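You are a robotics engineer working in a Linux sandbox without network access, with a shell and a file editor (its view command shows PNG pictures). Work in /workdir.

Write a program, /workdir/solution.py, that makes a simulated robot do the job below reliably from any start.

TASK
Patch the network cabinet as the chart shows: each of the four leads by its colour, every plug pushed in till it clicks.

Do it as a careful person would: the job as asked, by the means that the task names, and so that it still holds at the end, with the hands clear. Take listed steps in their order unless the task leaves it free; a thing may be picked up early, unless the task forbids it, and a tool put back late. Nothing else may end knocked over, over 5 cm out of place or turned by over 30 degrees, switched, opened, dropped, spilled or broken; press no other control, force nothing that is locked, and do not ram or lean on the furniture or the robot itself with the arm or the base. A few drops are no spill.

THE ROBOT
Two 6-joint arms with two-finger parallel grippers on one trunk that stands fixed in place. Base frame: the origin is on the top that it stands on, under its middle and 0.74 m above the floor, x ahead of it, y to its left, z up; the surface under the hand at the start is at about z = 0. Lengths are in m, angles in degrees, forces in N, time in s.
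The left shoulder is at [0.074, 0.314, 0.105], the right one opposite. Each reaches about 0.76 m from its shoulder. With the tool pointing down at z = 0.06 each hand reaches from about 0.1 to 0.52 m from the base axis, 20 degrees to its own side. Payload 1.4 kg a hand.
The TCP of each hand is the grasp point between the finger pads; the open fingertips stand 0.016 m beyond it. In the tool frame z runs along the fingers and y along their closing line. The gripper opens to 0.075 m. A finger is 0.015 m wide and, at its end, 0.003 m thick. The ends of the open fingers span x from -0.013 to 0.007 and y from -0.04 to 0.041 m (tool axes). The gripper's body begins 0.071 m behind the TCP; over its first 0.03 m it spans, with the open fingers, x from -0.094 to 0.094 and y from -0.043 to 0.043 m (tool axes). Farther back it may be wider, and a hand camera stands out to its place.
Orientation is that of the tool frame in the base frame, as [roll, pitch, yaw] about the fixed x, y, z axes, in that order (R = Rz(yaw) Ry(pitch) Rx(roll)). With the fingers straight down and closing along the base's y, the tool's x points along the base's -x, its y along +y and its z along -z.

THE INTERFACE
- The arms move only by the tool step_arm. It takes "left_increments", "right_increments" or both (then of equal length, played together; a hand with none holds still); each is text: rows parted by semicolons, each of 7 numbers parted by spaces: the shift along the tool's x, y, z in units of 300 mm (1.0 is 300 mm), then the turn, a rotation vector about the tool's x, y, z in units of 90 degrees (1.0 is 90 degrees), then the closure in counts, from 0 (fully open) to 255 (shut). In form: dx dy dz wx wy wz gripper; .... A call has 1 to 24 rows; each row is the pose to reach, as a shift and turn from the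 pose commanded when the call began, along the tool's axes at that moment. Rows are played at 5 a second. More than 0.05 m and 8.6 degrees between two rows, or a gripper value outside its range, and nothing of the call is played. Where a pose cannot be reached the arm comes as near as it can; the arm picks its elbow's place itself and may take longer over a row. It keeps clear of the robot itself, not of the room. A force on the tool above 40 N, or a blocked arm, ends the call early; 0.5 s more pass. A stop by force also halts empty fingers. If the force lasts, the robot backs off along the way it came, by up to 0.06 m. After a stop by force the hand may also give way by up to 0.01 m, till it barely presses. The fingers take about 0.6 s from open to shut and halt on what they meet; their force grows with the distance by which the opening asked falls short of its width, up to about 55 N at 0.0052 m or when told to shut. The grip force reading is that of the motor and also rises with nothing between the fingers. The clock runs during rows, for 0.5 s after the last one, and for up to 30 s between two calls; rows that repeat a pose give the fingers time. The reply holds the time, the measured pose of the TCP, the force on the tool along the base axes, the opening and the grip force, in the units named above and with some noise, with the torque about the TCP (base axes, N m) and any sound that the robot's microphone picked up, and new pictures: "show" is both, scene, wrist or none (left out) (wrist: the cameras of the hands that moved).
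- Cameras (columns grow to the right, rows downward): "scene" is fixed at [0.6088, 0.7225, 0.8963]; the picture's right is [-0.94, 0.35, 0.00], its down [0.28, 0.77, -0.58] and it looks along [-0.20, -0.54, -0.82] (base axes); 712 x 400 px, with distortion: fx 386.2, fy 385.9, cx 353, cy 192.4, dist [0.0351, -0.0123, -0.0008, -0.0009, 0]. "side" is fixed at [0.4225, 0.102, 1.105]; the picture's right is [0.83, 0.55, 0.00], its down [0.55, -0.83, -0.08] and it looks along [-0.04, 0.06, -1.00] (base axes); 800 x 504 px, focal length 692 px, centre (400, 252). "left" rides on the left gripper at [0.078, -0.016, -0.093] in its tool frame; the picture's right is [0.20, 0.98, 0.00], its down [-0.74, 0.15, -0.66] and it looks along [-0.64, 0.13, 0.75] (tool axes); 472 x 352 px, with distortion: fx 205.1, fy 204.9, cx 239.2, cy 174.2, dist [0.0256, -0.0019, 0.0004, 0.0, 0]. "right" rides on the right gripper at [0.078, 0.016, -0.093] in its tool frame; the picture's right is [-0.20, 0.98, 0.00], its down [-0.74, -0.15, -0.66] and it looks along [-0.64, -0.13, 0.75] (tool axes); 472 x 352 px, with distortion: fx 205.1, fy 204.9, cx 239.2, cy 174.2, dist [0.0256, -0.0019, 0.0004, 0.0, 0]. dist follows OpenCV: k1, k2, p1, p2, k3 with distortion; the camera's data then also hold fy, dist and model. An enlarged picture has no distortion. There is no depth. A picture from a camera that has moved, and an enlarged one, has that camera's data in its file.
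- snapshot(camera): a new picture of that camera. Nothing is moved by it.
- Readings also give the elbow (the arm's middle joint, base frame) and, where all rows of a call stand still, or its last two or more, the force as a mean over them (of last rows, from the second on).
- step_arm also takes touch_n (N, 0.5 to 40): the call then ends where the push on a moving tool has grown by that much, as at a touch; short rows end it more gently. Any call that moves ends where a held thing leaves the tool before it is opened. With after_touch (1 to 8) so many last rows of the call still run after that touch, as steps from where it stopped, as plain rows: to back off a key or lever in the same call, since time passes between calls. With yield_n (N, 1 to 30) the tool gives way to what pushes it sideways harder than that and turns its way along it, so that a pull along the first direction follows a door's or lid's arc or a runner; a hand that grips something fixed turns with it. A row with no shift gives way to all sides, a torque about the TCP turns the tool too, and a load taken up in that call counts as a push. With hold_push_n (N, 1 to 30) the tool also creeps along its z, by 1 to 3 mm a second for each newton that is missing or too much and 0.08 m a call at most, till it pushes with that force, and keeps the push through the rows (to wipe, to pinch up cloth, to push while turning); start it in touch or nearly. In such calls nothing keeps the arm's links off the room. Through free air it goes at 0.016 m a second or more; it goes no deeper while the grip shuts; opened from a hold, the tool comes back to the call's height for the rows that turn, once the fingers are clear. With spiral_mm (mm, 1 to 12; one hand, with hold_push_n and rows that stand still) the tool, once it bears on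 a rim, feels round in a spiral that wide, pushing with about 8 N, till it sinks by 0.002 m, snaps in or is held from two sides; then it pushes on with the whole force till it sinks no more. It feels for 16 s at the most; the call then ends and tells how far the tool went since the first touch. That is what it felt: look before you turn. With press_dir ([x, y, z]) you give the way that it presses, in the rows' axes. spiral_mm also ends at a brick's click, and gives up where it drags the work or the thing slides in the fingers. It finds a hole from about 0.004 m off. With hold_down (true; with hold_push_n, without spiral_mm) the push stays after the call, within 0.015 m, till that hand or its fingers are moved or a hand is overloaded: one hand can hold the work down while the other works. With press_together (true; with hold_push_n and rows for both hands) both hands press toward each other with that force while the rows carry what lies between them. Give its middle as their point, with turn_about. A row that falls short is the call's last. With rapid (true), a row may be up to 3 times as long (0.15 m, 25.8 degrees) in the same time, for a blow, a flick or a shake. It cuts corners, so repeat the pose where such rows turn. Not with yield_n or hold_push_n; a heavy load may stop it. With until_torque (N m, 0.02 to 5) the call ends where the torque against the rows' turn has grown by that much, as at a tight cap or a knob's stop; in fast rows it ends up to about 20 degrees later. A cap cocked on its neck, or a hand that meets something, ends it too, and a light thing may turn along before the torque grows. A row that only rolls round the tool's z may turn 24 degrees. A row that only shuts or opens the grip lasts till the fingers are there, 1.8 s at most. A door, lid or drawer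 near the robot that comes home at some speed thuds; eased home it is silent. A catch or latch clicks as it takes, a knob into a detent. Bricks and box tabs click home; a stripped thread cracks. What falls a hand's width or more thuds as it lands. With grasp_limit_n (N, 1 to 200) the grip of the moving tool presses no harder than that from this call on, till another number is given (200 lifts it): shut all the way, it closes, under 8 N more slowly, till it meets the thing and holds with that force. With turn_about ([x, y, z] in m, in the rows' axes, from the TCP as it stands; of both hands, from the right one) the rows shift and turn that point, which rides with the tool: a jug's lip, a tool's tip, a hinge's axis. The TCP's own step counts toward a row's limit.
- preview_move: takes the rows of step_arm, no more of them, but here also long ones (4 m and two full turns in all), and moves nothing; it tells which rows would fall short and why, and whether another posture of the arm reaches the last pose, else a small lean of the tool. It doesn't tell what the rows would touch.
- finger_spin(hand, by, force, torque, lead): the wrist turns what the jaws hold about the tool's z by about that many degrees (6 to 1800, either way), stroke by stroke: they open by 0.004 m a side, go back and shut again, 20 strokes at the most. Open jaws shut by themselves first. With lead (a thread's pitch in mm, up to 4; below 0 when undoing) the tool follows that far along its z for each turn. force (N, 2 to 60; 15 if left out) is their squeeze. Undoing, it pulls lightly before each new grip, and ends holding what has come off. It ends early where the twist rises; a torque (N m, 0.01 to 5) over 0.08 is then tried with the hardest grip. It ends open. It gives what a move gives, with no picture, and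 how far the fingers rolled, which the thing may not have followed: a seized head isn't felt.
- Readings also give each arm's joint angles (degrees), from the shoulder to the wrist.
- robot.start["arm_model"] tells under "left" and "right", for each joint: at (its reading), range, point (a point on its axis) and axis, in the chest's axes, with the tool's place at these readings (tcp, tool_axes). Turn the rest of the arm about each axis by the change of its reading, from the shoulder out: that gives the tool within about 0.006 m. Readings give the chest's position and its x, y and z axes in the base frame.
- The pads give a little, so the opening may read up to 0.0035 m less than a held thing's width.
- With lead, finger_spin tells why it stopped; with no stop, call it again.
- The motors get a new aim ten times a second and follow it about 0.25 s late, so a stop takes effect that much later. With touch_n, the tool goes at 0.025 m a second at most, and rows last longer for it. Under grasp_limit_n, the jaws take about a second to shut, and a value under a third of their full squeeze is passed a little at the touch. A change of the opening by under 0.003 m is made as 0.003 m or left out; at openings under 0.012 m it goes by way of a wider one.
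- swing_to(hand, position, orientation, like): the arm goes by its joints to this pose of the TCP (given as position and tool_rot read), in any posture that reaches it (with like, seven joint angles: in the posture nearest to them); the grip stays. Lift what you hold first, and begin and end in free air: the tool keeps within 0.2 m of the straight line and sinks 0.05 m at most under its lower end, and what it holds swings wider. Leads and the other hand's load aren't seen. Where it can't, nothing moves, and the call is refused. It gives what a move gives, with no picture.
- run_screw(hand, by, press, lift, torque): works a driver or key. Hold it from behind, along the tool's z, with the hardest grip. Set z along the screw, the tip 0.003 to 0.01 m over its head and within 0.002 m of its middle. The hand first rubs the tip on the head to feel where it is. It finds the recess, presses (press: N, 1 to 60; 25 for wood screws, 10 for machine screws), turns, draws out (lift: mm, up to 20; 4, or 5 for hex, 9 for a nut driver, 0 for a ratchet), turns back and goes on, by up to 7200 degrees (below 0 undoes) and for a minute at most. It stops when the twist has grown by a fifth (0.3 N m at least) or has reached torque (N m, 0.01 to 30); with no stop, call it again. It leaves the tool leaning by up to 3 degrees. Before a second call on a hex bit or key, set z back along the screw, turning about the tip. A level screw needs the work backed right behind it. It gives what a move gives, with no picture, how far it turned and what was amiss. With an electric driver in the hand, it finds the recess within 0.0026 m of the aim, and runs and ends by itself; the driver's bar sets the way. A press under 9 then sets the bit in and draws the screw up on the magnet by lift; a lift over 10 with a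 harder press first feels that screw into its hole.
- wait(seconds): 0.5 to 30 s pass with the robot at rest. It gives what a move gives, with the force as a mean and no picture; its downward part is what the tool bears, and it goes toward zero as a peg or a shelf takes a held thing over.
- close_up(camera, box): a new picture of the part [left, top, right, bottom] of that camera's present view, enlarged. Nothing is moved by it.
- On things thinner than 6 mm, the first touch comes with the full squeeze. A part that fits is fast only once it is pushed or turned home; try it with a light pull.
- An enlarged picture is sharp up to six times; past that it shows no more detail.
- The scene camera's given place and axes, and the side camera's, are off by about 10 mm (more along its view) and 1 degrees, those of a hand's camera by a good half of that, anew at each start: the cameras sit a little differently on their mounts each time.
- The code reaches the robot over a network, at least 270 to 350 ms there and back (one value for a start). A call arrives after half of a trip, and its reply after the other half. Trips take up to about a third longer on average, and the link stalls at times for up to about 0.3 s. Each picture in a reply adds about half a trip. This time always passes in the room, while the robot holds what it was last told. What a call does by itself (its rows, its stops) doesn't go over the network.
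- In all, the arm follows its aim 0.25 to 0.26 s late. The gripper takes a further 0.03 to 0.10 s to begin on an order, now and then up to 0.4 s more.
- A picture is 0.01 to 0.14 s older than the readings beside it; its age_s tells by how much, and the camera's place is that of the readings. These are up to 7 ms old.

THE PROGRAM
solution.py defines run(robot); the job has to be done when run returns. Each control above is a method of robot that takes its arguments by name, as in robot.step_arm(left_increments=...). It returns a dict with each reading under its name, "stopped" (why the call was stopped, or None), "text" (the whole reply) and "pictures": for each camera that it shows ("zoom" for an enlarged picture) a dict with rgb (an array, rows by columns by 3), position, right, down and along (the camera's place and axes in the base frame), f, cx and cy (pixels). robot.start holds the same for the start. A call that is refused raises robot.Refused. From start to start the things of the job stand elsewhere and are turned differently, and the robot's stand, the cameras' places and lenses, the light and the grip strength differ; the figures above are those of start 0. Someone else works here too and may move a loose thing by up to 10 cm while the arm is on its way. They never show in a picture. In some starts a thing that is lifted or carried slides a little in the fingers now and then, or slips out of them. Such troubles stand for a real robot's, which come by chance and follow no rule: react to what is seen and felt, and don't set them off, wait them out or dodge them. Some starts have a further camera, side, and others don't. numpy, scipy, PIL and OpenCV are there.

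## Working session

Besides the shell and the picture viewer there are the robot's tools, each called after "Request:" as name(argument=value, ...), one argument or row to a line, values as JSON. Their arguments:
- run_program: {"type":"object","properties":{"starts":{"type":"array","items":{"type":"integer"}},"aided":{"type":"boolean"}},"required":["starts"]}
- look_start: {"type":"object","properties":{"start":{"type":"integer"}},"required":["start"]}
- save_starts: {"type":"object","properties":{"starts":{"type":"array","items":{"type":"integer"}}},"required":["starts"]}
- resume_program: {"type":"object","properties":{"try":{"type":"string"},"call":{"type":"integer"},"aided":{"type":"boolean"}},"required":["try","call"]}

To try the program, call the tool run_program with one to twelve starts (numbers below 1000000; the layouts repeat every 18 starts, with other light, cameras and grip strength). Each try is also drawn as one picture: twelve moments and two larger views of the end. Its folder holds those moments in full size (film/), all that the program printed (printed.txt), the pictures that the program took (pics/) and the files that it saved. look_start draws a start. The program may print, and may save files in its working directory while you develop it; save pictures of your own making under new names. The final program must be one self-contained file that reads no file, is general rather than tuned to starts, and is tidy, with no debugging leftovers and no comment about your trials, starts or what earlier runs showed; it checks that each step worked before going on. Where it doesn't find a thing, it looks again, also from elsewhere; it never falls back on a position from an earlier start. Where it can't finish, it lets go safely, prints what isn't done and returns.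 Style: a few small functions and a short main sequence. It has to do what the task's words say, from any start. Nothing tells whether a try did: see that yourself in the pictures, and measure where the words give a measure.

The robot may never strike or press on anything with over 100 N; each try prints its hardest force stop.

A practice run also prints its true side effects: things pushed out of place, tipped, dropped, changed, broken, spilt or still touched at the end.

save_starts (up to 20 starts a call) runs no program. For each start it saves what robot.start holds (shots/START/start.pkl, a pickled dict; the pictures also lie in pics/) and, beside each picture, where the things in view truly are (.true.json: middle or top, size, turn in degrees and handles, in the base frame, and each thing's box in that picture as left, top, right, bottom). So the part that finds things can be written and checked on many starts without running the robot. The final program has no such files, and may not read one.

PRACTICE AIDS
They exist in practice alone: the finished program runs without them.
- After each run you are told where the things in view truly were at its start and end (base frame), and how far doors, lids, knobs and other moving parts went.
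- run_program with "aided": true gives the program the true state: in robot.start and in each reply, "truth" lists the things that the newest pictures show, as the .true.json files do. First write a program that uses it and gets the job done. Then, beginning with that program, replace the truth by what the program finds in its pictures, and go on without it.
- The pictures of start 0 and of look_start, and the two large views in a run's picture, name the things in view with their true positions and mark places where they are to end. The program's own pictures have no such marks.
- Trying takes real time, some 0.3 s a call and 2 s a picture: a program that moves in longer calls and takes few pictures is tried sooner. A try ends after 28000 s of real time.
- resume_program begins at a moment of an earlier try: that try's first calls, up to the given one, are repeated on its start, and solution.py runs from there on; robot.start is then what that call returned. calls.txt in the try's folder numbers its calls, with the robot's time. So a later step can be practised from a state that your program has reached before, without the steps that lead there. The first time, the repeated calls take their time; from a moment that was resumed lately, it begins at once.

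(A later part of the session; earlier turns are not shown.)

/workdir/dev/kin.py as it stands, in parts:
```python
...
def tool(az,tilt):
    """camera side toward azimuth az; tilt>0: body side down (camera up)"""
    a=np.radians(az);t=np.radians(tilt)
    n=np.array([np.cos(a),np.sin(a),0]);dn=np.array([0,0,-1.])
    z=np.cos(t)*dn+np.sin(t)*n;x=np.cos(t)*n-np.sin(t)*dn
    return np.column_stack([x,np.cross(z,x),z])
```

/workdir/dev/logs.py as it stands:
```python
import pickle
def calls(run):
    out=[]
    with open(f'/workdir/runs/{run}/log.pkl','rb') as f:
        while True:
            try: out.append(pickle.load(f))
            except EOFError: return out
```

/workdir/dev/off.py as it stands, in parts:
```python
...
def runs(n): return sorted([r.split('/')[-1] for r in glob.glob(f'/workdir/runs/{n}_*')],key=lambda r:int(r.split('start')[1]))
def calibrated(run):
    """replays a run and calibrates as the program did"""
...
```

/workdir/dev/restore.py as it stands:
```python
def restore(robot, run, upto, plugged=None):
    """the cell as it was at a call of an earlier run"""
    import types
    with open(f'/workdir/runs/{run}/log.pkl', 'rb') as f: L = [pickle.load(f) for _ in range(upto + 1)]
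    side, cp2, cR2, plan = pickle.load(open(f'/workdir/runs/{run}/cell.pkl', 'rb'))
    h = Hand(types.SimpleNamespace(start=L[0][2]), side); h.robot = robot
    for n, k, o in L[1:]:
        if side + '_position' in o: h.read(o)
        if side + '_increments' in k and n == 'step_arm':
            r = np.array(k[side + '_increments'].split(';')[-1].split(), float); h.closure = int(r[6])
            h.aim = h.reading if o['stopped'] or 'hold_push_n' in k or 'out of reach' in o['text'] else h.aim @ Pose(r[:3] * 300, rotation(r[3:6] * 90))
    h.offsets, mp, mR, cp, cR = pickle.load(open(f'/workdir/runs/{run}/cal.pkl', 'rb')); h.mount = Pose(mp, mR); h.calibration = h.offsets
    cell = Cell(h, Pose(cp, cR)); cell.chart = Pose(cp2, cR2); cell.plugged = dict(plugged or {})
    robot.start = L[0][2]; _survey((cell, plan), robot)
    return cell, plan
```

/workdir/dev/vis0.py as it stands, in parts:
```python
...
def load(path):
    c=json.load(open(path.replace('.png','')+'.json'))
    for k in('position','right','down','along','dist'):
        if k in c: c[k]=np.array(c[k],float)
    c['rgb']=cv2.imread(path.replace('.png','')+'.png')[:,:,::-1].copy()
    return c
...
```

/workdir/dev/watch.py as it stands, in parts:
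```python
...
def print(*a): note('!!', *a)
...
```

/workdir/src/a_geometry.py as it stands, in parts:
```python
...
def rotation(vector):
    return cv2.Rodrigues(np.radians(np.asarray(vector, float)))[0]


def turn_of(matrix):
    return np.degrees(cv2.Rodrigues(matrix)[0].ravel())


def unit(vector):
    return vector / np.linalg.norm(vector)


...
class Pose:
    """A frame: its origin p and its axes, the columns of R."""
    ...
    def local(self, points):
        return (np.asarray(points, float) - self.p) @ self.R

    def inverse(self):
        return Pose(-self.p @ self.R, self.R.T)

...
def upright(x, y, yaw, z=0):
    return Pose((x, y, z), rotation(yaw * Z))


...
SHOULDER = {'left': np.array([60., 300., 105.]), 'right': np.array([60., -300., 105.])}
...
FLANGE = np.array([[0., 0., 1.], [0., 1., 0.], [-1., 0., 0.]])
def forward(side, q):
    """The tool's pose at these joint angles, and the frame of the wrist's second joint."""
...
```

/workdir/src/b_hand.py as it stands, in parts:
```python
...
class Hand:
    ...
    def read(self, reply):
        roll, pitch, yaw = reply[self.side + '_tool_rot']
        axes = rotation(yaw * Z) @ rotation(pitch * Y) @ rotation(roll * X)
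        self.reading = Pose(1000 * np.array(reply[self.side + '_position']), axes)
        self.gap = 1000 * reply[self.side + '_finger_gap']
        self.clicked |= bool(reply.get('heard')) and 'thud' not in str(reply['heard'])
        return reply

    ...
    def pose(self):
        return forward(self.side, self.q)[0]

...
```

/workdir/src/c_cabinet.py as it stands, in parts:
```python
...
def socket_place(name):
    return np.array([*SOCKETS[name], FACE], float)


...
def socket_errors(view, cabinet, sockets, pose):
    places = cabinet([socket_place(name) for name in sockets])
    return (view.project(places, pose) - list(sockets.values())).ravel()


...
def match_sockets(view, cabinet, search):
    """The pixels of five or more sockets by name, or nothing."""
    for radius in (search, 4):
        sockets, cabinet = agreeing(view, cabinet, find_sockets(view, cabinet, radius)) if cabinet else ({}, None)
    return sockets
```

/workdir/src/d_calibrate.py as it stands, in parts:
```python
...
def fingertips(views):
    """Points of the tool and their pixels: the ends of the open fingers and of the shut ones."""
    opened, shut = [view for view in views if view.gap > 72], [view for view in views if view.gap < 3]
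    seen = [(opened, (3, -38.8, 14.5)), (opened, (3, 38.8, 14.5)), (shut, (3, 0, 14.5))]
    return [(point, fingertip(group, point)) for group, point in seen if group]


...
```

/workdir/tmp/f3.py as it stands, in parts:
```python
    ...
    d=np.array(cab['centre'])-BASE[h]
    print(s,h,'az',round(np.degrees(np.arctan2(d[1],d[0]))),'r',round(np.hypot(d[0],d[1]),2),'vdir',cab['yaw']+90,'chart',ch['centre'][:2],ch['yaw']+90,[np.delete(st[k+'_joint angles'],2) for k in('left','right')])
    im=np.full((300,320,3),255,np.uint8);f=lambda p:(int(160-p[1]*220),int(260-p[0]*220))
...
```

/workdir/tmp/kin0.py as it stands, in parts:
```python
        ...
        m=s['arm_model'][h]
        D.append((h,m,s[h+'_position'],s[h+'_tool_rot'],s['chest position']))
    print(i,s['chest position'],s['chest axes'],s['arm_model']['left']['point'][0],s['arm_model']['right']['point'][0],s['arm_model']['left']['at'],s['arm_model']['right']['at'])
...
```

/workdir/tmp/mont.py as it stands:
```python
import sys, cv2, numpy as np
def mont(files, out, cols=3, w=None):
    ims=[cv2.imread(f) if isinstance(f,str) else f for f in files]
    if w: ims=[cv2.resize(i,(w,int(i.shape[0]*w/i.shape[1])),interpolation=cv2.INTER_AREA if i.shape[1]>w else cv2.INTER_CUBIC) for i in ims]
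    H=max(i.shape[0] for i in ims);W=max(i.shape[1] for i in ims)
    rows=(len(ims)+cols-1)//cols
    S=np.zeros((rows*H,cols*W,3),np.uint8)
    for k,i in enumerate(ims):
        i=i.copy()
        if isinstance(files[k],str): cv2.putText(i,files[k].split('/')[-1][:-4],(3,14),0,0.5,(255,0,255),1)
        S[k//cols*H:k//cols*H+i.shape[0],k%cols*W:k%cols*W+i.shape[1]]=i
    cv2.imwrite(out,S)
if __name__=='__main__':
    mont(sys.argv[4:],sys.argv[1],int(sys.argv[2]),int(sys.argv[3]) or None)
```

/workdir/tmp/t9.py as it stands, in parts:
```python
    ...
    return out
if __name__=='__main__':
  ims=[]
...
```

```bash
cd /workdir && cat > tmp/t21.py <<'E'
exec(open('/workdir/dev/off.py').read())
out={}
for run in runs('024'):
    L,h,V,cab,T=calibrated(run);D=[]
    for v in V:
        if v.f>250 or v.index<12: continue
        s=match_sockets(v,cab,24)
        if len(s)>=6:
            fit=least_squares(lambda x:socket_errors(v,T,s,(T@cab.inverse())@v.pose@Pose(x[:3],rotation(x[3:]))),np.zeros(6))
            P=(T@cab.inverse())@v.pose@Pose(fit.x[:3],rotation(fit.x[3:]))
            prev=[i for i in range(v.index) if h.side+'_increments' in L[i][1]][-1]
            D.append(dict(i=v.index,q=v.q,s=s,P=(P.p,P.R),f=v.f,c=v.centre,res=abs(fit.fun).max(),err=(P@h.mount.inverse()).p-(T@cab.inverse())(v.tool.p)))
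    print(run,len(D),'res',np.median([d['res'] for d in D]),'TCP err pct',np.percentile([np.linalg.norm(d['err']) for d in D],[50,80,100]),h.offsets,'cab err',cab.p-T.p)
    tips=fingertips([v for v in V if v.f<250])
    out[run]=dict(D=D,side=h.side,T=(T.p,T.R),gm=(h.given_mount.p,h.given_mount.R),mount=(h.mount.p,h.mount.R),off=h.offsets,tips=tips)
pickle.dump(out,open('/workdir/tmp/armdata.pkl','wb'))
E
time python3 tmp/t21.py
```

```text
024_start2 57 res 0.09343542949577 TCP err pct [3.3 4.4 9.9] [-0.   0.1  0.9  4.8  0.5 -3.7] cab err [-16.8  -7.6   0. ]
024_start5 67 res 0.1397415065023324 TCP err pct [2.2 3.2 4.6] [-0.  -0.1  0.5  0.8 -0.2 -1.2] cab err [-3.2  2.   0. ]
024_start13 56 res 0.07508716071947674 TCP err pct [3.2 4.1 5.5] [-0.   0.5 -0.   0.6 -1.4  0.7] cab err [2.9 1.7 0. ]
real	0m40.869s
user	0m40.863s
sys	0m0.588s
```

```bash
cd /workdir && cat > tmp/t22.py <<'E'
exec(open('/workdir/dev/off.py').read())
np.set_printoptions(precision=2)
A=pickle.load(open('/workdir/tmp/armdata.pkl','rb'))
def torques(side,q):
    R=rotation(q[0]*Z);p=SHOULDER[side]+20*R[:,0];J=[];M=[]
    for angle,link,m in((q[1],(0,0,264),1.3),(q[2]-90,(245,0,60),1.),(q[3],(74,0,0),.45)):
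        J.append((p,R[:,1]));R=R@rotation(angle*Y);M.append((p+R@link*.6,m));p=p+R@link
    J.append((p,-R[:,2]));R=R@rotation((90-q[4])*Z);M.append((p+R@(10,0,-40),.4));J.append((p+R@(0,0,-44),R[:,0]));R=R@rotation(q[5]*X)
    M.append((p+R@(75,0,-44),.65))
    return np.array([0]+[sum(np.cross(c-o,-9.8*m*Z)@a for c,m in M[k:])/1e3 for k,(o,a) in enumerate(J)])
for run,a in A.items():
    side=a['side'];D=a['D'];gm=Pose(*a['gm']);tau=np.array([torques(side,d['q']) for d in D]);T=Pose(*a['T'])
    places=[T([socket_place(n) for n in d['s']]) for d in D]
    def model(x,k,kind):
        q=D[k]['q']+x[:6]
        if kind>=1: q=q+x[12:18]*tau[k]
        if kind>=2: q=q+x[18:24]*np.tanh(tau[k]/.08)
        return forward(side,q)[0]
    for kind in(0,1,2):
        def mis(x):
            mount=gm@Pose(x[6:9],rotation(x[9:12]));r=[]
            for k,d in enumerate(D):
                l=(model(x,k,kind)@mount).local(places[k]);r.append((d['c']+d['f']*l[:,:2]/l[:,2:]-list(d['s'].values())).ravel())
            v=D[0]
            for pt,px in a['tips']: l=mount.local(pt);r.append(3*(v['c']+v['f']*l[:2]/l[2]-px))
            return np.r_[np.concatenate(r),x[:12]/np.repeat([3,3,8,1],3),x[12:]/3]
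        f=least_squares(mis,np.zeros(24),loss='soft_l1');x=f.x;mount=gm@Pose(x[6:9],rotation(x[9:12]))
        e=np.array([(Pose(*d['P'])@mount.inverse()).p-model(x,k,kind).p for k,d in enumerate(D)])
        print(run,kind,'px rms %.2f'%np.sqrt((f.fun[:-30]**2).mean()),'TCP',np.percentile(np.linalg.norm(e,axis=1),[50,80,100]),'off',x[:6],'m',x[6:12],*(('c',x[13:18]) if kind else()),*(('b',x[19:]) if kind>1 else()))
    print('tau range',tau.min(0),tau.max(0))
E
time python3 tmp/t22.py
```

```text
024_start2 0 px rms 3.72 TCP [ 9.05 11.17 16.66] off [ 1.97  0.87 -0.41  3.52  0.68 -2.53] m [-4.27  5.79  6.55  0.98  0.28 -0.16]
024_start2 1 px rms 2.94 TCP [ 7.42  9.93 15.22] off [ 1.44  5.58 -7.88  6.09 -0.02 -3.13] m [-3.39  1.34  7.39 -0.09 -0.07 -0.08] c [-0.35  0.78 -0.34 -1.61 -0.61]
024_start2 2 px rms 2.94 TCP [ 7.77 10.04 14.91] off [ 1.44  2.87 -3.83  5.86 -0.02 -3.22] m [-3.55  2.33  6.28 -0.07 -0.04  0.05] c [-0.36  0.78 -0.83 -2.93 -1.92] b [ 2.87 -3.83  0.11  0.36  0.13]
tau range [ 0.    1.61  4.69 -0.49 -0.42 -0.13] [ 0.   11.18  5.82  0.63  0.43  0.14]
024_start5 0 px rms 1.16 TCP [2.56 3.27 5.14] off [-0.47  0.13  0.7  -0.2  -0.48 -1.9 ] m [ 4.04  6.62 -1.16  0.65 -0.41  0.32]
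024_start5 1 px rms 1.01 TCP [2.33 3.12 6.31] off [-0.43  1.5  -2.56  0.78 -0.45 -1.78] m [ 3.6   5.67 -0.92  0.35 -0.31  0.32] c [-0.08  0.4  -0.32 -0.61  0.15]
024_start5 2 px rms 1.00 TCP [2.39 3.15 6.38] off [-0.44  0.76 -1.31  0.74 -0.46 -1.81] m [ 3.64  5.82 -1.09  0.36 -0.33  0.35] c [-0.08  0.42 -0.44 -0.95 -0.24] b [ 0.76 -1.32  0.02  0.09  0.07]
tau range [ 0.    1.03  4.63 -0.53 -0.45 -0.16] [ 0.   11.62  5.7   0.51  0.43  0.15]
024_start13 0 px rms 1.23 TCP [2.51 2.96 5.  ] off [-0.03  0.33  0.35 -0.14 -0.81  0.56] m [ 4.91  0.5  -0.17  0.75  0.27  0.59]
024_start13 1 px rms 1.02 TCP [2.17 3.2  6.28] off [-0.13  1.14 -0.98  0.33 -0.94  0.18] m [ 5.38 -0.32  0.49  0.6   0.1   0.85] c [-0.09  0.15  0.08 -0.53 -1.24]
024_start13 2 px rms 0.99 TCP [2.14 3.17 6.43] off [-0.13 -0.94 -0.4   0.3  -0.95  0.17] m [ 5.43 -0.31  0.49  0.59  0.07  0.86] c [-0.09  0.12  0.29 -0.71 -2.91] b [ 2.1  -0.4  -0.06  0.04  0.19]
tau range [ 0.    0.08  4.52 -0.67 -0.44 -0.13] [0.   9.2  5.69 0.5  0.36 0.11]
real	0m11.062s
user	0m20.824s
sys	0m0.048s
```

```bash
cd /workdir && cat > tmp/t23.py <<'E'
exec(open('/workdir/tmp/t22.py').read().split('for run,a in')[0])
def fwd(side,q,l):
    R=rotation(q[0]*Z);p=SHOULDER[side]+(20+l[0])*R[:,0]+l[5]*R[:,1]
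    for angle,link in((q[1],(0,0,264+l[1])),(q[2]-90,(245+l[2],0,60)),(q[3],(74+l[3],0,0))):
        R=R@rotation(angle*Y);p=p+R@link
    R=R@rotation((90-q[4])*Z)@rotation(q[5]*X)
    return Pose(p+R@(166.3+l[4],0,-44),R@FLANGE)
if __name__=='__main__':
 for run,a in A.items():
    side=a['side'];D=a['D'];gm=Pose(*a['gm']);tau=np.array([torques(side,d['q']) for d in D]);T=Pose(*a['T']);Q=np.array([d['q'] for d in D])
    places=[np.array([socket_place(n) for n in d['s']]) for d in D]
    groups=dict(base=0,z=1,grav=2,gain=3,link=4,sin=5)
    for use in (['base'],['base','z'],['base','grav'],['base','gain'],['base','link'],['base','sin'],['base','z','grav','gain']):
        def parts(x):
            g={};o=12
            for n in groups:
                if n in use: k=12 if n=='sin' else 6;g[n]=x[o:o+k];o+=k
                else: g[n]=np.zeros(12 if n=='sin' else 6)
            return g
        def model(x,g,k):
            q=Q[k];q=q+x[:6]+g['grav']*(tau[k]-tau.mean(0))+g['gain']*(q-Q.mean(0))/50+g['sin'][:6]*np.sin(np.radians(q-Q.mean(0)))+g['sin'][6:]*(np.cos(np.radians(q-Q.mean(0)))-1)
            return fwd(side,q,g['link']*3)
        def frame(g): return T@upright(*g['base'][:3]*(5,5,1))@Pose(g['z'][0]*3*Z,rotation((*g['z'][1:3],0)))
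        def mis(x):
            mount=gm@Pose(x[6:9],rotation(x[9:12]));r=[];g=parts(x);F=frame(g)
            for k,d in enumerate(D):
                l=(model(x,g,k)@mount).local(F(places[k]));r.append((d['c']+d['f']*l[:,:2]/l[:,2:]-list(d['s'].values())).ravel())
            v=D[0]
            for pt,px in a['tips']: l=mount.local(pt);r.append(3*(v['c']+v['f']*l[:2]/l[2]-px))
            return np.r_[np.concatenate(r),x[:12]/np.repeat([3,3,8,1],3),x[12:]/4]
        n=12+6*len(use)+6*('sin' in use);f=least_squares(mis,np.zeros(n),loss='soft_l1');x=f.x;mount=gm@Pose(x[6:9],rotation(x[9:12]));g=parts(x)
        e=np.array([(frame(g)@T.inverse()@Pose(*d['P'])@mount.inverse()).p-model(x,g,k).p for k,d in enumerate(D)])
        print(run[4:],'px %.2f'%np.sqrt((f.fun[:-n]**2).mean()),np.percentile(np.linalg.norm(e,axis=1),[50,100]).round(1),'off',x[:6].round(1),*[(u+str(g[u][:3 if u in('base','z') else 99].round(1))) for u in use])
E
time python3 tmp/t23.py
```

```text
start2 px 1.28 [2.6 8.7] off [ 0.5  0.8  0.4  5.4  0.6 -3.7] base[ 2.3 -3.2  1.3]
start2 px 1.14 [1.  6.7] off [ 0.5 -0.2 -0.7  6.7  0.5 -3.5] base[ 2.3 -3.4  1.3] z[ 3.8 -0.1  0. ]
start2 px 1.17 [2.2 8.3] off [ 0.5  0.5  0.7  5.3  0.6 -4.1] base[ 2.3 -3.3  1.3] grav[-0.   0.  -0.5  1.   0.1 -1.6]
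start2 px 1.20 [1.9 8. ] off [ 0.6  1.   0.2  5.   0.6 -3.6] base[ 2.2 -2.6  1.3] gain[-0.5 -0.8 -0.5 -0.5  0.   0. ]
start2 px 1.22 [1.8 8.2] off [ 0.6  0.5  1.2  4.6  0.5 -3.5] base[ 2.4 -3.5  1.3] link[ 1.3 -0.9 -1.7 -1.   0.1 -0.4]
start2 px 1.13 [1.8 7.9] off [ 0.6  0.5  0.8  4.8  0.6 -3.7] base[ 2.3 -3.   1.3] sin[-0.4 -0.6 -0.6 -0.7 -0.   0.  -0.4  0.1 -1.   1.6 -0.  -0. ]
start2 px 1.01 [1.  6.4] off [ 0.5 -0.4 -2.3  8.4  0.5 -3.9] base[ 2.3 -3.5  1.3] z[ 5.9 -0.1  0.1] grav[ 0.  -0.1 -0.2 -0.3 -1.1 -0.2] gain[-0.1  0.4 -0.3 -1.6 -0.7 -0. ]
start5 px 0.72 [1.4 3.3] off [-0.2  0.1  0.9  0.5 -0.6 -1.8] base[-0.7 -1.2 -0.3]
start5 px 0.69 [0.9 2. ] off [-0.2  0.1  0.5  0.9 -0.6 -1.8] base[-0.7 -1.3 -0.3] z[ 0.6 -0.3  0.3]
start5 px 0.70 [1.4 3.1] off [-0.2  0.   1.   0.5 -0.6 -1.8] base[-0.7 -1.2 -0.3] grav[ 0.   0.  -0.   0.1  0.  -0.6]
start5 px 0.69 [1.3 2.8] off [-0.2 -0.1  1.1  0.4 -0.6 -1.8] base[-0.7 -1.2 -0.3] gain[-0.1 -0.1 -0.2 -0.2 -0.1 -0. ]
start5 px 0.70 [1.1 2.6] off [-0.2 -0.   1.3  0.1 -0.6 -1.9] base[-0.7 -1.3 -0.3] link[ 1.1 -0.2 -1.4 -0.3  0.1  0.2]
start5 px 0.68 [1.1 2.7] off [-0.2 -0.3  1.4  0.3 -0.6 -1.8] base[-0.7 -1.3 -0.3] sin[-0.  -0.2 -0.3 -0.3 -0.1 -0.1 -0.2 -0.9 -0.1  0.7 -0.1  0. ]
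start5 px 0.63 [0.8 1.6] off [-0.2 -0.3  0.1  1.7 -0.6 -1.7] base[-0.7 -1.5 -0.3] z[ 1.8 -0.3  0.2] grav[-0.  -0.   0.2 -0.2 -0.3 -0.4] gain[ 0.1  0.3 -0.  -0.4 -0.4 -0. ]
start13 px 0.89 [1.9 4.4] off [-0.2  0.2  0.7  0.1 -0.9  0.4] base[ 0.3 -0.8  0.5]
start13 px 0.72 [0.7 1.7] off [-0.1  0.4 -0.3  1.1 -0.8  0.6] base[ 0.3 -0.9  0.3] z[ 1.4 -0.5 -0.9]
start13 px 0.81 [1.7 4.3] off [-0.1 -0.1  0.9  0.1 -0.9  0.3] base[ 0.3 -0.9  0.4] grav[ 0.   0.  -0.1  0.5  0.1 -0.9]
start13 px 0.85 [1.9 4.5] off [-0.1  0.2  0.7  0.1 -0.9  0.4] base[ 0.2 -0.7  0.4] gain[-0.1 -0.3 -0.3 -0.4 -0.   0. ]
start13 px 0.84 [1.8 3.9] off [-0.1  0.2  1.1 -0.3 -1.1  0.7] base[ 0.4 -0.9  0.4] link[ 1.  -0.3 -1.3 -0.7 -0.  -0.7]
start13 px 0.83 [2.  4.5] off [-0.1  0.3  0.6  0.2 -0.9  0.3] base[ 0.2 -0.7  0.4] sin[-0.1 -0.4 -0.3 -0.6  0.   0.1  0.4  0.4 -0.2  1.8 -0.7 -0.1]
start13 px 0.59 [1.  1.8] off [-0.   0.2 -1.8  3.  -0.9  0.5] base[ 0.4 -1.3  0.3] z[ 3.2 -0.8 -0.9] grav[-0.  -0.  -0.  -0.5 -1.1 -0.5] gain[ 0.2  0.4 -0.2 -1.4 -0.9 -0.1]
real	0m44.140s
user	1m13.280s
sys	0m0.060s
```

```bash
cd /workdir && cat > tmp/t24.py <<'E'
exec(open('/workdir/tmp/t22.py').read().split('for run,a in')[0])
np.set_printoptions(precision=1)
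for run,a in A.items():
    side=a['side'];D=a['D'];gm=Pose(*a['gm']);T=Pose(*a['T']);Q=np.array([d['q'] for d in D])
    places=[T([socket_place(n) for n in d['s']]) for d in D]
    # free model: joint offsets + shift in the swivel frame + shift/tilt in the base frame
    for name,use in dict(swivel=[1,0,0],base=[0,1,0],tilt=[0,0,1],sb=[1,1,0],all=[1,1,1],bt=[0,1,1]).items():
        def model(x,k):
            q=Q[k]+x[:6];p=forward(side,q)[0]+rotation(q[0]*Z)@x[12:15]*3*use[0];S=Pose(SHOULDER[side])
            return S@Pose(x[15:18]*3*use[1],rotation(x[18:21]*(1,1,0)*use[2]))@S.inverse()@p
        def mis(x):
            mount=gm@Pose(x[6:9],rotation(x[9:12]));r=[]
            for k,d in enumerate(D):
                l=(model(x,k)@mount).local(places[k]);r.append((d['c']+d['f']*l[:,:2]/l[:,2:]-list(d['s'].values())).ravel())
            v=D[0]
            for pt,px in a['tips']: l=mount.local(pt);r.append(3*(v['c']+v['f']*l[:2]/l[2]-px))
            return np.r_[np.concatenate(r),x[:12]/np.repeat([3,3,8,1],3),x[12:]/4]
        f=least_squares(mis,np.zeros(21),loss='soft_l1');x=f.x;mount=gm@Pose(x[6:9],rotation(x[9:12]))
        e=np.array([(Pose(*d['P'])@mount.inverse()).p-model(x,k).p for k,d in enumerate(D)])
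        print(run[4:],name,'px %.2f'%np.sqrt((f.fun[:-21]**2).mean()),np.percentile(np.linalg.norm(e,axis=1),[50,100]).round(1),'off',x[:6],'m',x[6:12],x[12:15]*3,x[15:18]*3,x[18:20])
    raw=np.array([rotation(-q[0]*Z)@((Pose(*d['P'])@mount.inverse()).p-forward(side,q)[0].p) for q,d in zip(Q,D)])
    rot=np.array([rotation(-q[0]*Z)@turn_of((Pose(*d['P'])@mount.inverse()).R@forward(side,q)[0].R.T) for q,d in zip(Q,D)])
    print('raw',raw.mean(0),raw.std(0),'rot',rot.mean(0),rot.std(0))
E
time python3 tmp/t24.py
```

```text
start2 swivel px 3.13 [ 6.4 15.5] off [ 1.  -1.1  0.3  6.3  0.9 -3.5] m [-3.9  0.   7.2 -0.1  0.1  0.1] [20.2  7.4 -4. ] [0. 0. 0.] [0. 0.]
start2 base px 1.14 [1.  6.7] off [-0.8 -0.3 -0.7  6.7  0.5 -3.5] m [-5.   2.8  5.3 -0.5  0.5 -0.2] [0. 0. 0.] [ 23.7   9.  -11.6] [0. 0.]
start2 tilt px 3.09 [ 8.2 19. ] off [ 1.5 11.  -0.3  3.   0.7 -2.5] m [-5.   4.6  6.2  0.1  0.5 -0.3] [-0.  0. -0.] [ 0. -0. -0.] [-1.5 -8.8]
start2 sb px 1.13 [1.  6.5] off [-0.7 -0.1 -0.8  6.6  0.5 -3.4] m [-5.   2.9  5.2 -0.5  0.5 -0.2] [-1.9 -0.7 -5.8] [24.6  9.  -5.8] [0. 0.]
start2 all px 1.13 [1.  6.5] off [-0.7 -0.7 -0.8  6.5  0.5 -3.4] m [-5.   2.9  5.2 -0.5  0.5 -0.2] [-2.4 -0.9 -5.5] [25.3  9.  -5.6] [0.1 0.6]
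start2 bt px 1.14 [1.  6.7] off [-0.8 -0.2 -0.7  6.7  0.5 -3.5] m [-5.   2.8  5.3 -0.5  0.5 -0.2] [-0. -0. -0.] [ 23.7   9.1 -11.7] [-0. -0.]
raw [-6.9  9.1 -9.5] [4.1 5.  4.4] rot [-1.1  5.8  2.5] [0.6 0.8 0.2]
start5 swivel px 1.09 [2.7 7.2] off [-0.4  0.   1.1  0.4 -0.7 -1.4] m [ 3.9  4.6 -1.3  0.3 -0.3 -0.1] [ 6.1 -1.7  3.4] [0. 0. 0.] [0. 0.]
start5 base px 0.71 [1.1 2.3] off [ 0.1 -0.2  0.5  1.  -0.6 -1.8] m [ 5.3  5.5 -2.   0.1 -0.7  0.4] [-0.  0.  0.] [ 7.9 -2.1 -3.9] [0. 0.]
start5 tilt px 1.02 [2.1 6.8] off [-0.5  3.2  1.  -0.6 -0.6 -2.1] m [ 4.5  6.9 -1.   0.6 -0.5  0.5] [-0. -0. -0.] [ 0. -0.  0.] [ 0.6 -2.9]
start5 sb px 0.70 [1.  2.1] off [ 0.1 -0.1  0.5  0.9 -0.6 -1.9] m [ 5.2  5.6 -2.1  0.1 -0.7  0.4] [-1.2  0.4 -2.1] [ 8.4 -2.  -2.1] [0. 0.]
start5 all px 0.69 [0.9 1.9] off [ 0.  -0.   0.5  0.9 -0.6 -1.9] m [ 5.2  5.6 -2.   0.1 -0.7  0.4] [-1.1 -0.  -2.2] [ 8.  -1.3 -2.2] [-0.1 -0.2]
start5 bt px 0.69 [0.9 2. ] off [ 0.   0.1  0.5  0.9 -0.6 -1.8] m [ 5.1  5.6 -2.   0.1 -0.7  0.4] [ 0.  0. -0.] [ 7.4 -1.6 -4.5] [-0.1 -0.4]
raw [-0.1 -3.  -6. ] [1.6 1.7 1.1] rot [0.  1.2 1.9] [0.3 0.5 0.1]
start13 swivel px 1.11 [1.9 6.1] off [-0.1 -0.6  0.1  1.1 -0.9  0.4] m [5.2 0.2 0.1 0.7 0.2 0.7] [ 4.6 -0.1 -5.7] [0. 0. 0.] [0. 0.]
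start13 base px 0.82 [1.5 5. ] off [-0.6 -0.5 -0.3  1.2 -0.9  0.4] m [ 4.8  0.1 -0.2  0.5  0.3  0.5] [-0. -0.  0.] [ 5.2 -0.1 -7.9] [0. 0.]
start13 tilt px 0.99 [1.7 3.4] off [-0.2  3.   0.6 -0.4 -0.7  0.6] m [ 5.1  0.5 -0.2  0.6  0.3  0.4] [0. 0. 0.] [0. 0. 0.] [-0.5 -2.6]
start13 sb px 0.79 [1.3 4.7] off [-0.5 -0.4 -0.4  1.2 -1.   0.6] m [ 5.1  0.1 -0.2  0.5  0.3  0.4] [-1.3 -1.7 -4.1] [ 5.9 -0.1 -4.1] [0. 0.]
start13 all px 0.72 [0.7 1.7] off [-0.4  0.3 -0.3  1.1 -0.8  0.6] m [ 5.   0.2 -0.3  0.5  0.3  0.4] [-0.3 -0.1 -3.8] [ 4.  -1.1 -3.8] [ 0.3 -0.9]
start13 bt px 0.72 [0.7 1.7] off [-0.4  0.4 -0.3  1.1 -0.8  0.6] m [ 5.   0.2 -0.2  0.5  0.3  0.4] [ 0. -0. -0.] [ 3.8 -1.  -7.6] [ 0.2 -1. ]
raw [-0.1  1.4 -5.3] [0.7 1.1 1.5] rot [ 1.4  0.5 -0.9] [0.3 0.3 0.2]
real	0m27.969s
user	0m49.378s
sys	0m0.049s
```

```bash
cd /workdir && cat > tmp/t25.py <<'E'
exec(open('/workdir/tmp/t22.py').read().split('for run,a in')[0])
np.set_printoptions(precision=1)
for run,a in A.items():
    L=calls(run);side=a['side'];o=[l[2] for l in L if side+'_position' in l[2]]
    print('FK-reading',np.mean([forward(side,np.array(r[side+'_joint angles'][:6]))[0].p-1e3*np.array(r[side+'_position']) for r in o],0),o[5].get('chest position'))
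    n0=int(open(f'/workdir/runs/{run}/notes.txt').read().split()[0])
    D=a['D'];gm=Pose(*a['gm']);T=Pose(*a['T']);Q=np.array([d['q'] for d in D]);places=[np.array([socket_place(n) for n in d['s']]) for d in D]
    K0=[k for k,d in enumerate(D) if d['i']<=n0]
    for name,K,sz,st,so in(('old',K0,1e-3,1e-3,[1.5]*6),('z',K0,8,1e-3,[1,1,1,4,1.5,3]),('z+tilt',K0,8,.5,[1,1,1,4,1.5,3]),('+5',K0+list(range(10,15)),8,.5,[1,1,1,4,1.5,3]),('+5b',K0+list(range(20,25)),8,.5,[1,1,1,4,1.5,3])):
        def model(x,k,play=0):
            S=Pose(SHOULDER[side]);return S@Pose(x[15]*Z,rotation((x[16],x[17],0)))@S.inverse()@forward(side,Q[k]+x[:6]+play)[0]
        def mis(x):
            mount=gm@Pose(x[6:9],rotation(x[9:12]));r=[];F=T@upright(*x[12:15])
            for k,play in zip(K,x[18:].reshape(-1,6)):
                d=D[k];l=(model(x,k,play)@mount).local(F(places[k]));r.append((d['c']+d['f']*l[:,:2]/l[:,2:]-list(d['s'].values())).ravel())
            v=D[0]
            for pt,px in a['tips']: l=mount.local(pt);r.append((v['c']+v['f']*l[:2]/l[2]-px))
            return np.r_[np.concatenate(r)/.2,x[:6]/so,x[6:12]/np.repeat([8,.6],3),x[12:15]/100,x[15:18]/(sz,st,st),x[18:]/.2]
        f=least_squares(mis,np.zeros(18+6*len(K)),loss='soft_l1');x=f.x;mount=gm@Pose(x[6:9],rotation(x[9:12]));F=T@upright(*x[12:15])
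        e=np.array([(F@T.inverse()@Pose(*d['P'])@mount.inverse()).p-model(x,k).p for k,d in enumerate(D)])
        print(run[4:],name,len(K),np.percentile(np.linalg.norm(e,axis=1),[50,90,100]).round(1),'off',x[:6],'m',x[6:12],x[15:18])
E
time python3 tmp/t25.py
```

```text
FK-reading [-115.6  281.5  416. ] [-0.0001, 0.0, 0.1049]
start2 old 5 [ 3.6  5.7 10.3] off [ 0.   0.7  0.3  4.8  0.5 -3.7] m [-4.   1.8 10.1 -0.7  0.1  0. ] [ 0. -0.  0.]
start2 z 5 [ 3.6  5.7 10.2] off [ 0.   0.6  0.3  4.9  0.5 -3.7] m [-4.   1.8 10.1 -0.7  0.1  0. ] [-0.2 -0.   0. ]
start2 z+tilt 5 [ 3.7  5.7 10.2] off [ 0.   0.6  0.2  4.9  0.4 -3.7] m [-4.   1.7 10.1 -0.7  0.1  0. ] [ 0.1 -0.   0.2]
start2 +5 10 [2.7 4.7 9.3] off [ 0.   0.3  0.1  5.4  0.3 -3.8] m [-4.4  1.7  9.9 -0.7  0.3  0.1] [-2.7 -0.3  0. ]
start2 +5b 10 [2.2 4.2 8.9] off [ 0.  -0.  -0.   5.7  0.2 -4. ] m [-4.3  1.7  9.5 -0.7  0.2  0.1] [-4.4 -0.2  0.1]
FK-reading [-99.5  58.5 423.7] [-0.0002, -0.0001, 0.1051]
start5 old 13 [2.2 3.4 4.6] off [-0.   0.   0.3  0.9 -0.2 -1.2] m [3.6 5.  3.2 0.2 0.1 0.1] [ 0. -0. -0.]
start5 z 13 [2.2 3.6 4.6] off [-0.   0.1  0.6  0.5 -0.2 -1.3] m [3.6 5.  3.3 0.2 0.1 0.1] [ 1.8 -0.  -0. ]
start5 z+tilt 13 [2.2 3.5 4.5] off [-0.   0.3  0.7  0.5 -0.4 -1.2] m [3.6 5.1 3.3 0.2 0.1 0.1] [ 1.3 -0.1 -0.3]
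start5 +5 18 [2.1 3.6 4.6] off [-0.  -0.1  1.   0.5 -0.3 -1.2] m [3.8 5.1 3.1 0.2 0.1 0.1] [ 0.9 -0.1 -0.2]
start5 +5b 18 [1.7 2.9 3.8] off [-0.   0.1  0.8  0.5 -0.5 -1.3] m [ 4.   5.4  2.3  0.3 -0.   0.1] [ 0.  -0.2 -0.3]
FK-reading [-118.5  319.   412.8] [0.0001, -0.0001, 0.105]
start13 old 5 [3.7 5.2 6.5] off [-0.   1.  -0.5  0.5 -1.4  0.7] m [ 5.2 -1.3  4.6  0.1  0.2  0.5] [ 0.  0. -0.]
start13 z 5 [3.7 5.1 6.5] off [-0.   1.  -0.1  0.1 -1.4  0.8] m [ 5.2 -1.3  4.6  0.1  0.2  0.5] [ 2.  0. -0.]
start13 z+tilt 5 [3.5 4.9 5.8] off [ 0.   0.9 -0.1  0.1 -0.8  0.6] m [ 5.3 -1.6  4.6  0.   0.1  0.5] [ 2.5  0.7 -0.2]
start13 +5 10 [1.6 2.6 3.4] off [-0.   0.5  0.1  0.6 -0.8  0.6] m [ 5.3 -0.7  3.   0.4  0.1  0.4] [-2.1  0.3 -0.8]
start13 +5b 10 [1.9 3.4 4.3] off [-0.   0.7  0.1  0.4 -0.9  0.5] m [ 5.5 -1.   3.7  0.2  0.1  0.5] [-0.5  0.3 -0.8]
real	0m34.146s
user	1m1.434s
sys	0m0.084s
```

```bash
cd /workdir && cat > tmp/t26.py <<'E'
exec(open('/workdir/tmp/t22.py').read().split('for run,a in')[0])
np.set_printoptions(precision=1)
for run,a in A.items():
    side=a['side'];D=a['D'];gm=Pose(*a['gm']);T=Pose(*a['T']);Q=np.array([d['q'] for d in D]);places=[np.array([socket_place(n) for n in d['s']]) for d in D]
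    def model(x,k):
        S=Pose(SHOULDER[side]);return S@Pose(x[15]*Z,rotation((x[16],x[17],0)))@S.inverse()@forward(side,Q[k]+x[:6])[0]
    K=list(range(len(D)))
    for rep in range(2):
        def mis(x):
            mount=gm@Pose(x[6:9],rotation(x[9:12]));r=[];F=T@upright(*x[12:15])
            for k in K:
                d=D[k];l=(model(x,k)@mount).local(F(places[k]));r.append((d['c']+d['f']*l[:,:2]/l[:,2:]-list(d['s'].values())).ravel())
            return np.r_[np.concatenate(r)/.3,x[:6]/(1,1,1,4,1.5,3),x[6:12]/np.repeat([8,.6],3),x[12:15]/100,x[15:18]/(12,1,1)]
        f=least_squares(mis,np.zeros(18),loss='soft_l1');x=f.x;mount=gm@Pose(x[6:9],rotation(x[9:12]));F=T@upright(*x[12:15])
        e=np.array([(F@T.inverse()@Pose(*d['P'])@mount.inverse()).p-model(x,k).p for k,d in enumerate(D)]);n=np.linalg.norm(e,axis=1)
        if rep==0: print('outliers',[(D[k]['i'],e[k].round(1).tolist(),Q[k].round().tolist()) for k in K if n[k]>2.5][:4])
        K=[k for k in K if n[k]<2.5]
    print(run[4:],side,np.percentile(n,[50,90,100]).round(1),'off',x[:6],'m',x[6:12],x[15:18])
    for pt,px in a['tips']:
        ray=mount.R@unit(np.append(px-D[0]['c'],D[0]['f']));print('   ',pt,'at z=14.5:',mount.p+ray*(14.5-mount.p[2])/ray[2])
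E
time python3 tmp/t26.py
```

```text
outliers [(42, [2.1, -0.4, -1.5], [-33.0, 5.0, 101.0, 56.0, 97.0, -96.0]), (56, [2.1, 1.0, -1.1], [-12.0, 18.0, 76.0, 84.0, 94.0, 62.0]), (60, [-4.0, -3.3, -1.9], [-38.0, 47.0, 41.0, 81.0, 108.0, -54.0]), (115, [-2.0, -2.7, -1.0], [-7.0, 32.0, 51.0, 82.0, 101.0, 59.0])]
start2 left [1.  2.2 7.5] off [ 0.  -0.2 -0.1  6.2  0.5 -3.9] m [-4.9  2.9  5.2 -0.5  0.3  0.2] [-9.5 -0.1 -0. ]
    (3, -38.8, 14.5) at z=14.5: [  3.1 -40.5  14.5]
    (3, 38.8, 14.5) at z=14.5: [ 2.9 40.4 14.5]
    (3, 0, 14.5) at z=14.5: [ 2.7  0.1 14.5]
outliers []
start5 right [0.8 1.4 2.1] off [-0.   0.   0.5  0.9 -0.6 -1. ] m [ 3.2  5.3 -1.8  0.1 -0.1 -0.2] [-4.  -0.1 -0.3]
    (3, -38.8, 14.5) at z=14.5: [  3.1 -41.5  14.5]
    (3, 38.8, 14.5) at z=14.5: [ 3.4 39.5 14.5]
    (3, 0, 14.5) at z=14.5: [ 3.6 -1.1 14.5]
outliers []
start13 left [0.7 1.4 2. ] off [-0.   0.5 -0.3  1.1 -0.8  0.7] m [ 4.6  0.7 -0.4  0.6  0.4  0.3] [-7.9  0.2 -1.1]
    (3, -38.8, 14.5) at z=14.5: [  2.  -40.7  14.5]
    (3, 38.8, 14.5) at z=14.5: [ 2.4 40.4 14.5]
    (3, 0, 14.5) at z=14.5: [ 2.4 -0.1 14.5]
real	0m7.483s
user	0m14.229s
sys	0m0.060s
```

```bash
cd /workdir && python3 - <<'E'
s=open('/workdir/tmp/t25.py').read()
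s=s.replace("l=mount.local(pt);","l=mount.local(np.array(pt)*(2.8/3,40.5/38.8,1));").replace("x[15:18]/(sz,st,st)","(x[15:18]+(5*(sz>1),0,0))/(sz,st,st)")
s=s.replace("    print('FK-reading'","    0 and print('FK-reading'").replace("('z',K0,8,1e-3,[1,1,1,4,1.5,3]),","").replace("K0,8,.5","K0,6,.6").replace(")),8,.5",")),6,.6").replace("range(20,25)","range(20,30)")
open('/workdir/tmp/t25.py','w').write(s)
E
python3 tmp/t25.py
```

```text
start2 old 5 [1.3 2.3 9.8] off [ 0.  -0.3  2.1  3.9  0.6 -3.8] m [-4.7  2.9  5.1 -0.5  0.3  0. ] [-0. -0.  0.]
start2 z+tilt 5 [1.  1.8 7.9] off [ 0.  -0.2  0.2  5.8  0.5 -3.9] m [-4.7  3.   5.1 -0.5  0.3  0.1] [-8.7 -0.2 -0.1]
start2 +5 10 [0.9 2.  7.5] off [ 0.  -0.   0.   5.9  0.4 -3.8] m [-5.   2.7  5.1 -0.6  0.4  0.1] [-8.5 -0.2 -0. ]
start2 +5b 15 [0.9 2.1 7.2] off [ 0.  -0.3  0.1  5.8  0.3 -4. ] m [-5.   2.9  5.2 -0.5  0.4  0.1] [-8.5 -0.2  0.1]
start5 old 13 [1.3 2.1 2.6] off [-0.  -0.2  1.3 -0.  -0.3 -1.1] m [ 4.4  6.2 -1.4  0.3 -0.2 -0. ] [-0. -0. -0.]
start5 z+tilt 13 [1.1 2.  2.9] off [-0.  -0.1  0.4  1.  -0.6 -1. ] m [ 4.3  6.4 -1.5  0.4 -0.1  0. ] [-5.4 -0.2 -0.4]
start5 +5 18 [1.1 2.  2.8] off [-0.  -0.2  0.4  1.  -0.5 -1.1] m [ 4.3  6.3 -1.5  0.4 -0.1  0. ] [-5.2 -0.2 -0.3]
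start5 +5b 23 [1.  1.7 2.3] off [-0.  -0.1  0.5  0.9 -0.6 -1.3] m [ 4.4  6.3 -1.4  0.4 -0.2  0.1] [-4.6 -0.2 -0.3]
start13 old 5 [1.2 2.3 3.3] off [-0.   0.2  1.  -0.2 -1.3  0.8] m [ 4.9 -0.3 -0.6  0.3  0.3  0.5] [-0.  0. -0.]
start13 z+tilt 5 [0.9 1.6 2. ] off [-0.   0.2 -0.   0.9 -0.8  0.6] m [ 5.  -0.1 -0.6  0.4  0.3  0.5] [-5.4  0.4 -0.6]
start13 +5 10 [0.8 1.4 1.8] off [-0.   0.4 -0.1  0.9 -0.8  0.6] m [ 5.5  0.3 -0.4  0.5  0.1  0.5] [-6.3  0.3 -0.8]
start13 +5b 15 [0.8 1.3 1.8] off [-0.   0.6  0.   0.6 -0.6  0.5] m [ 5.3  0.4 -0.3  0.6  0.2  0.5] [-5.2  0.3 -1. ]
```

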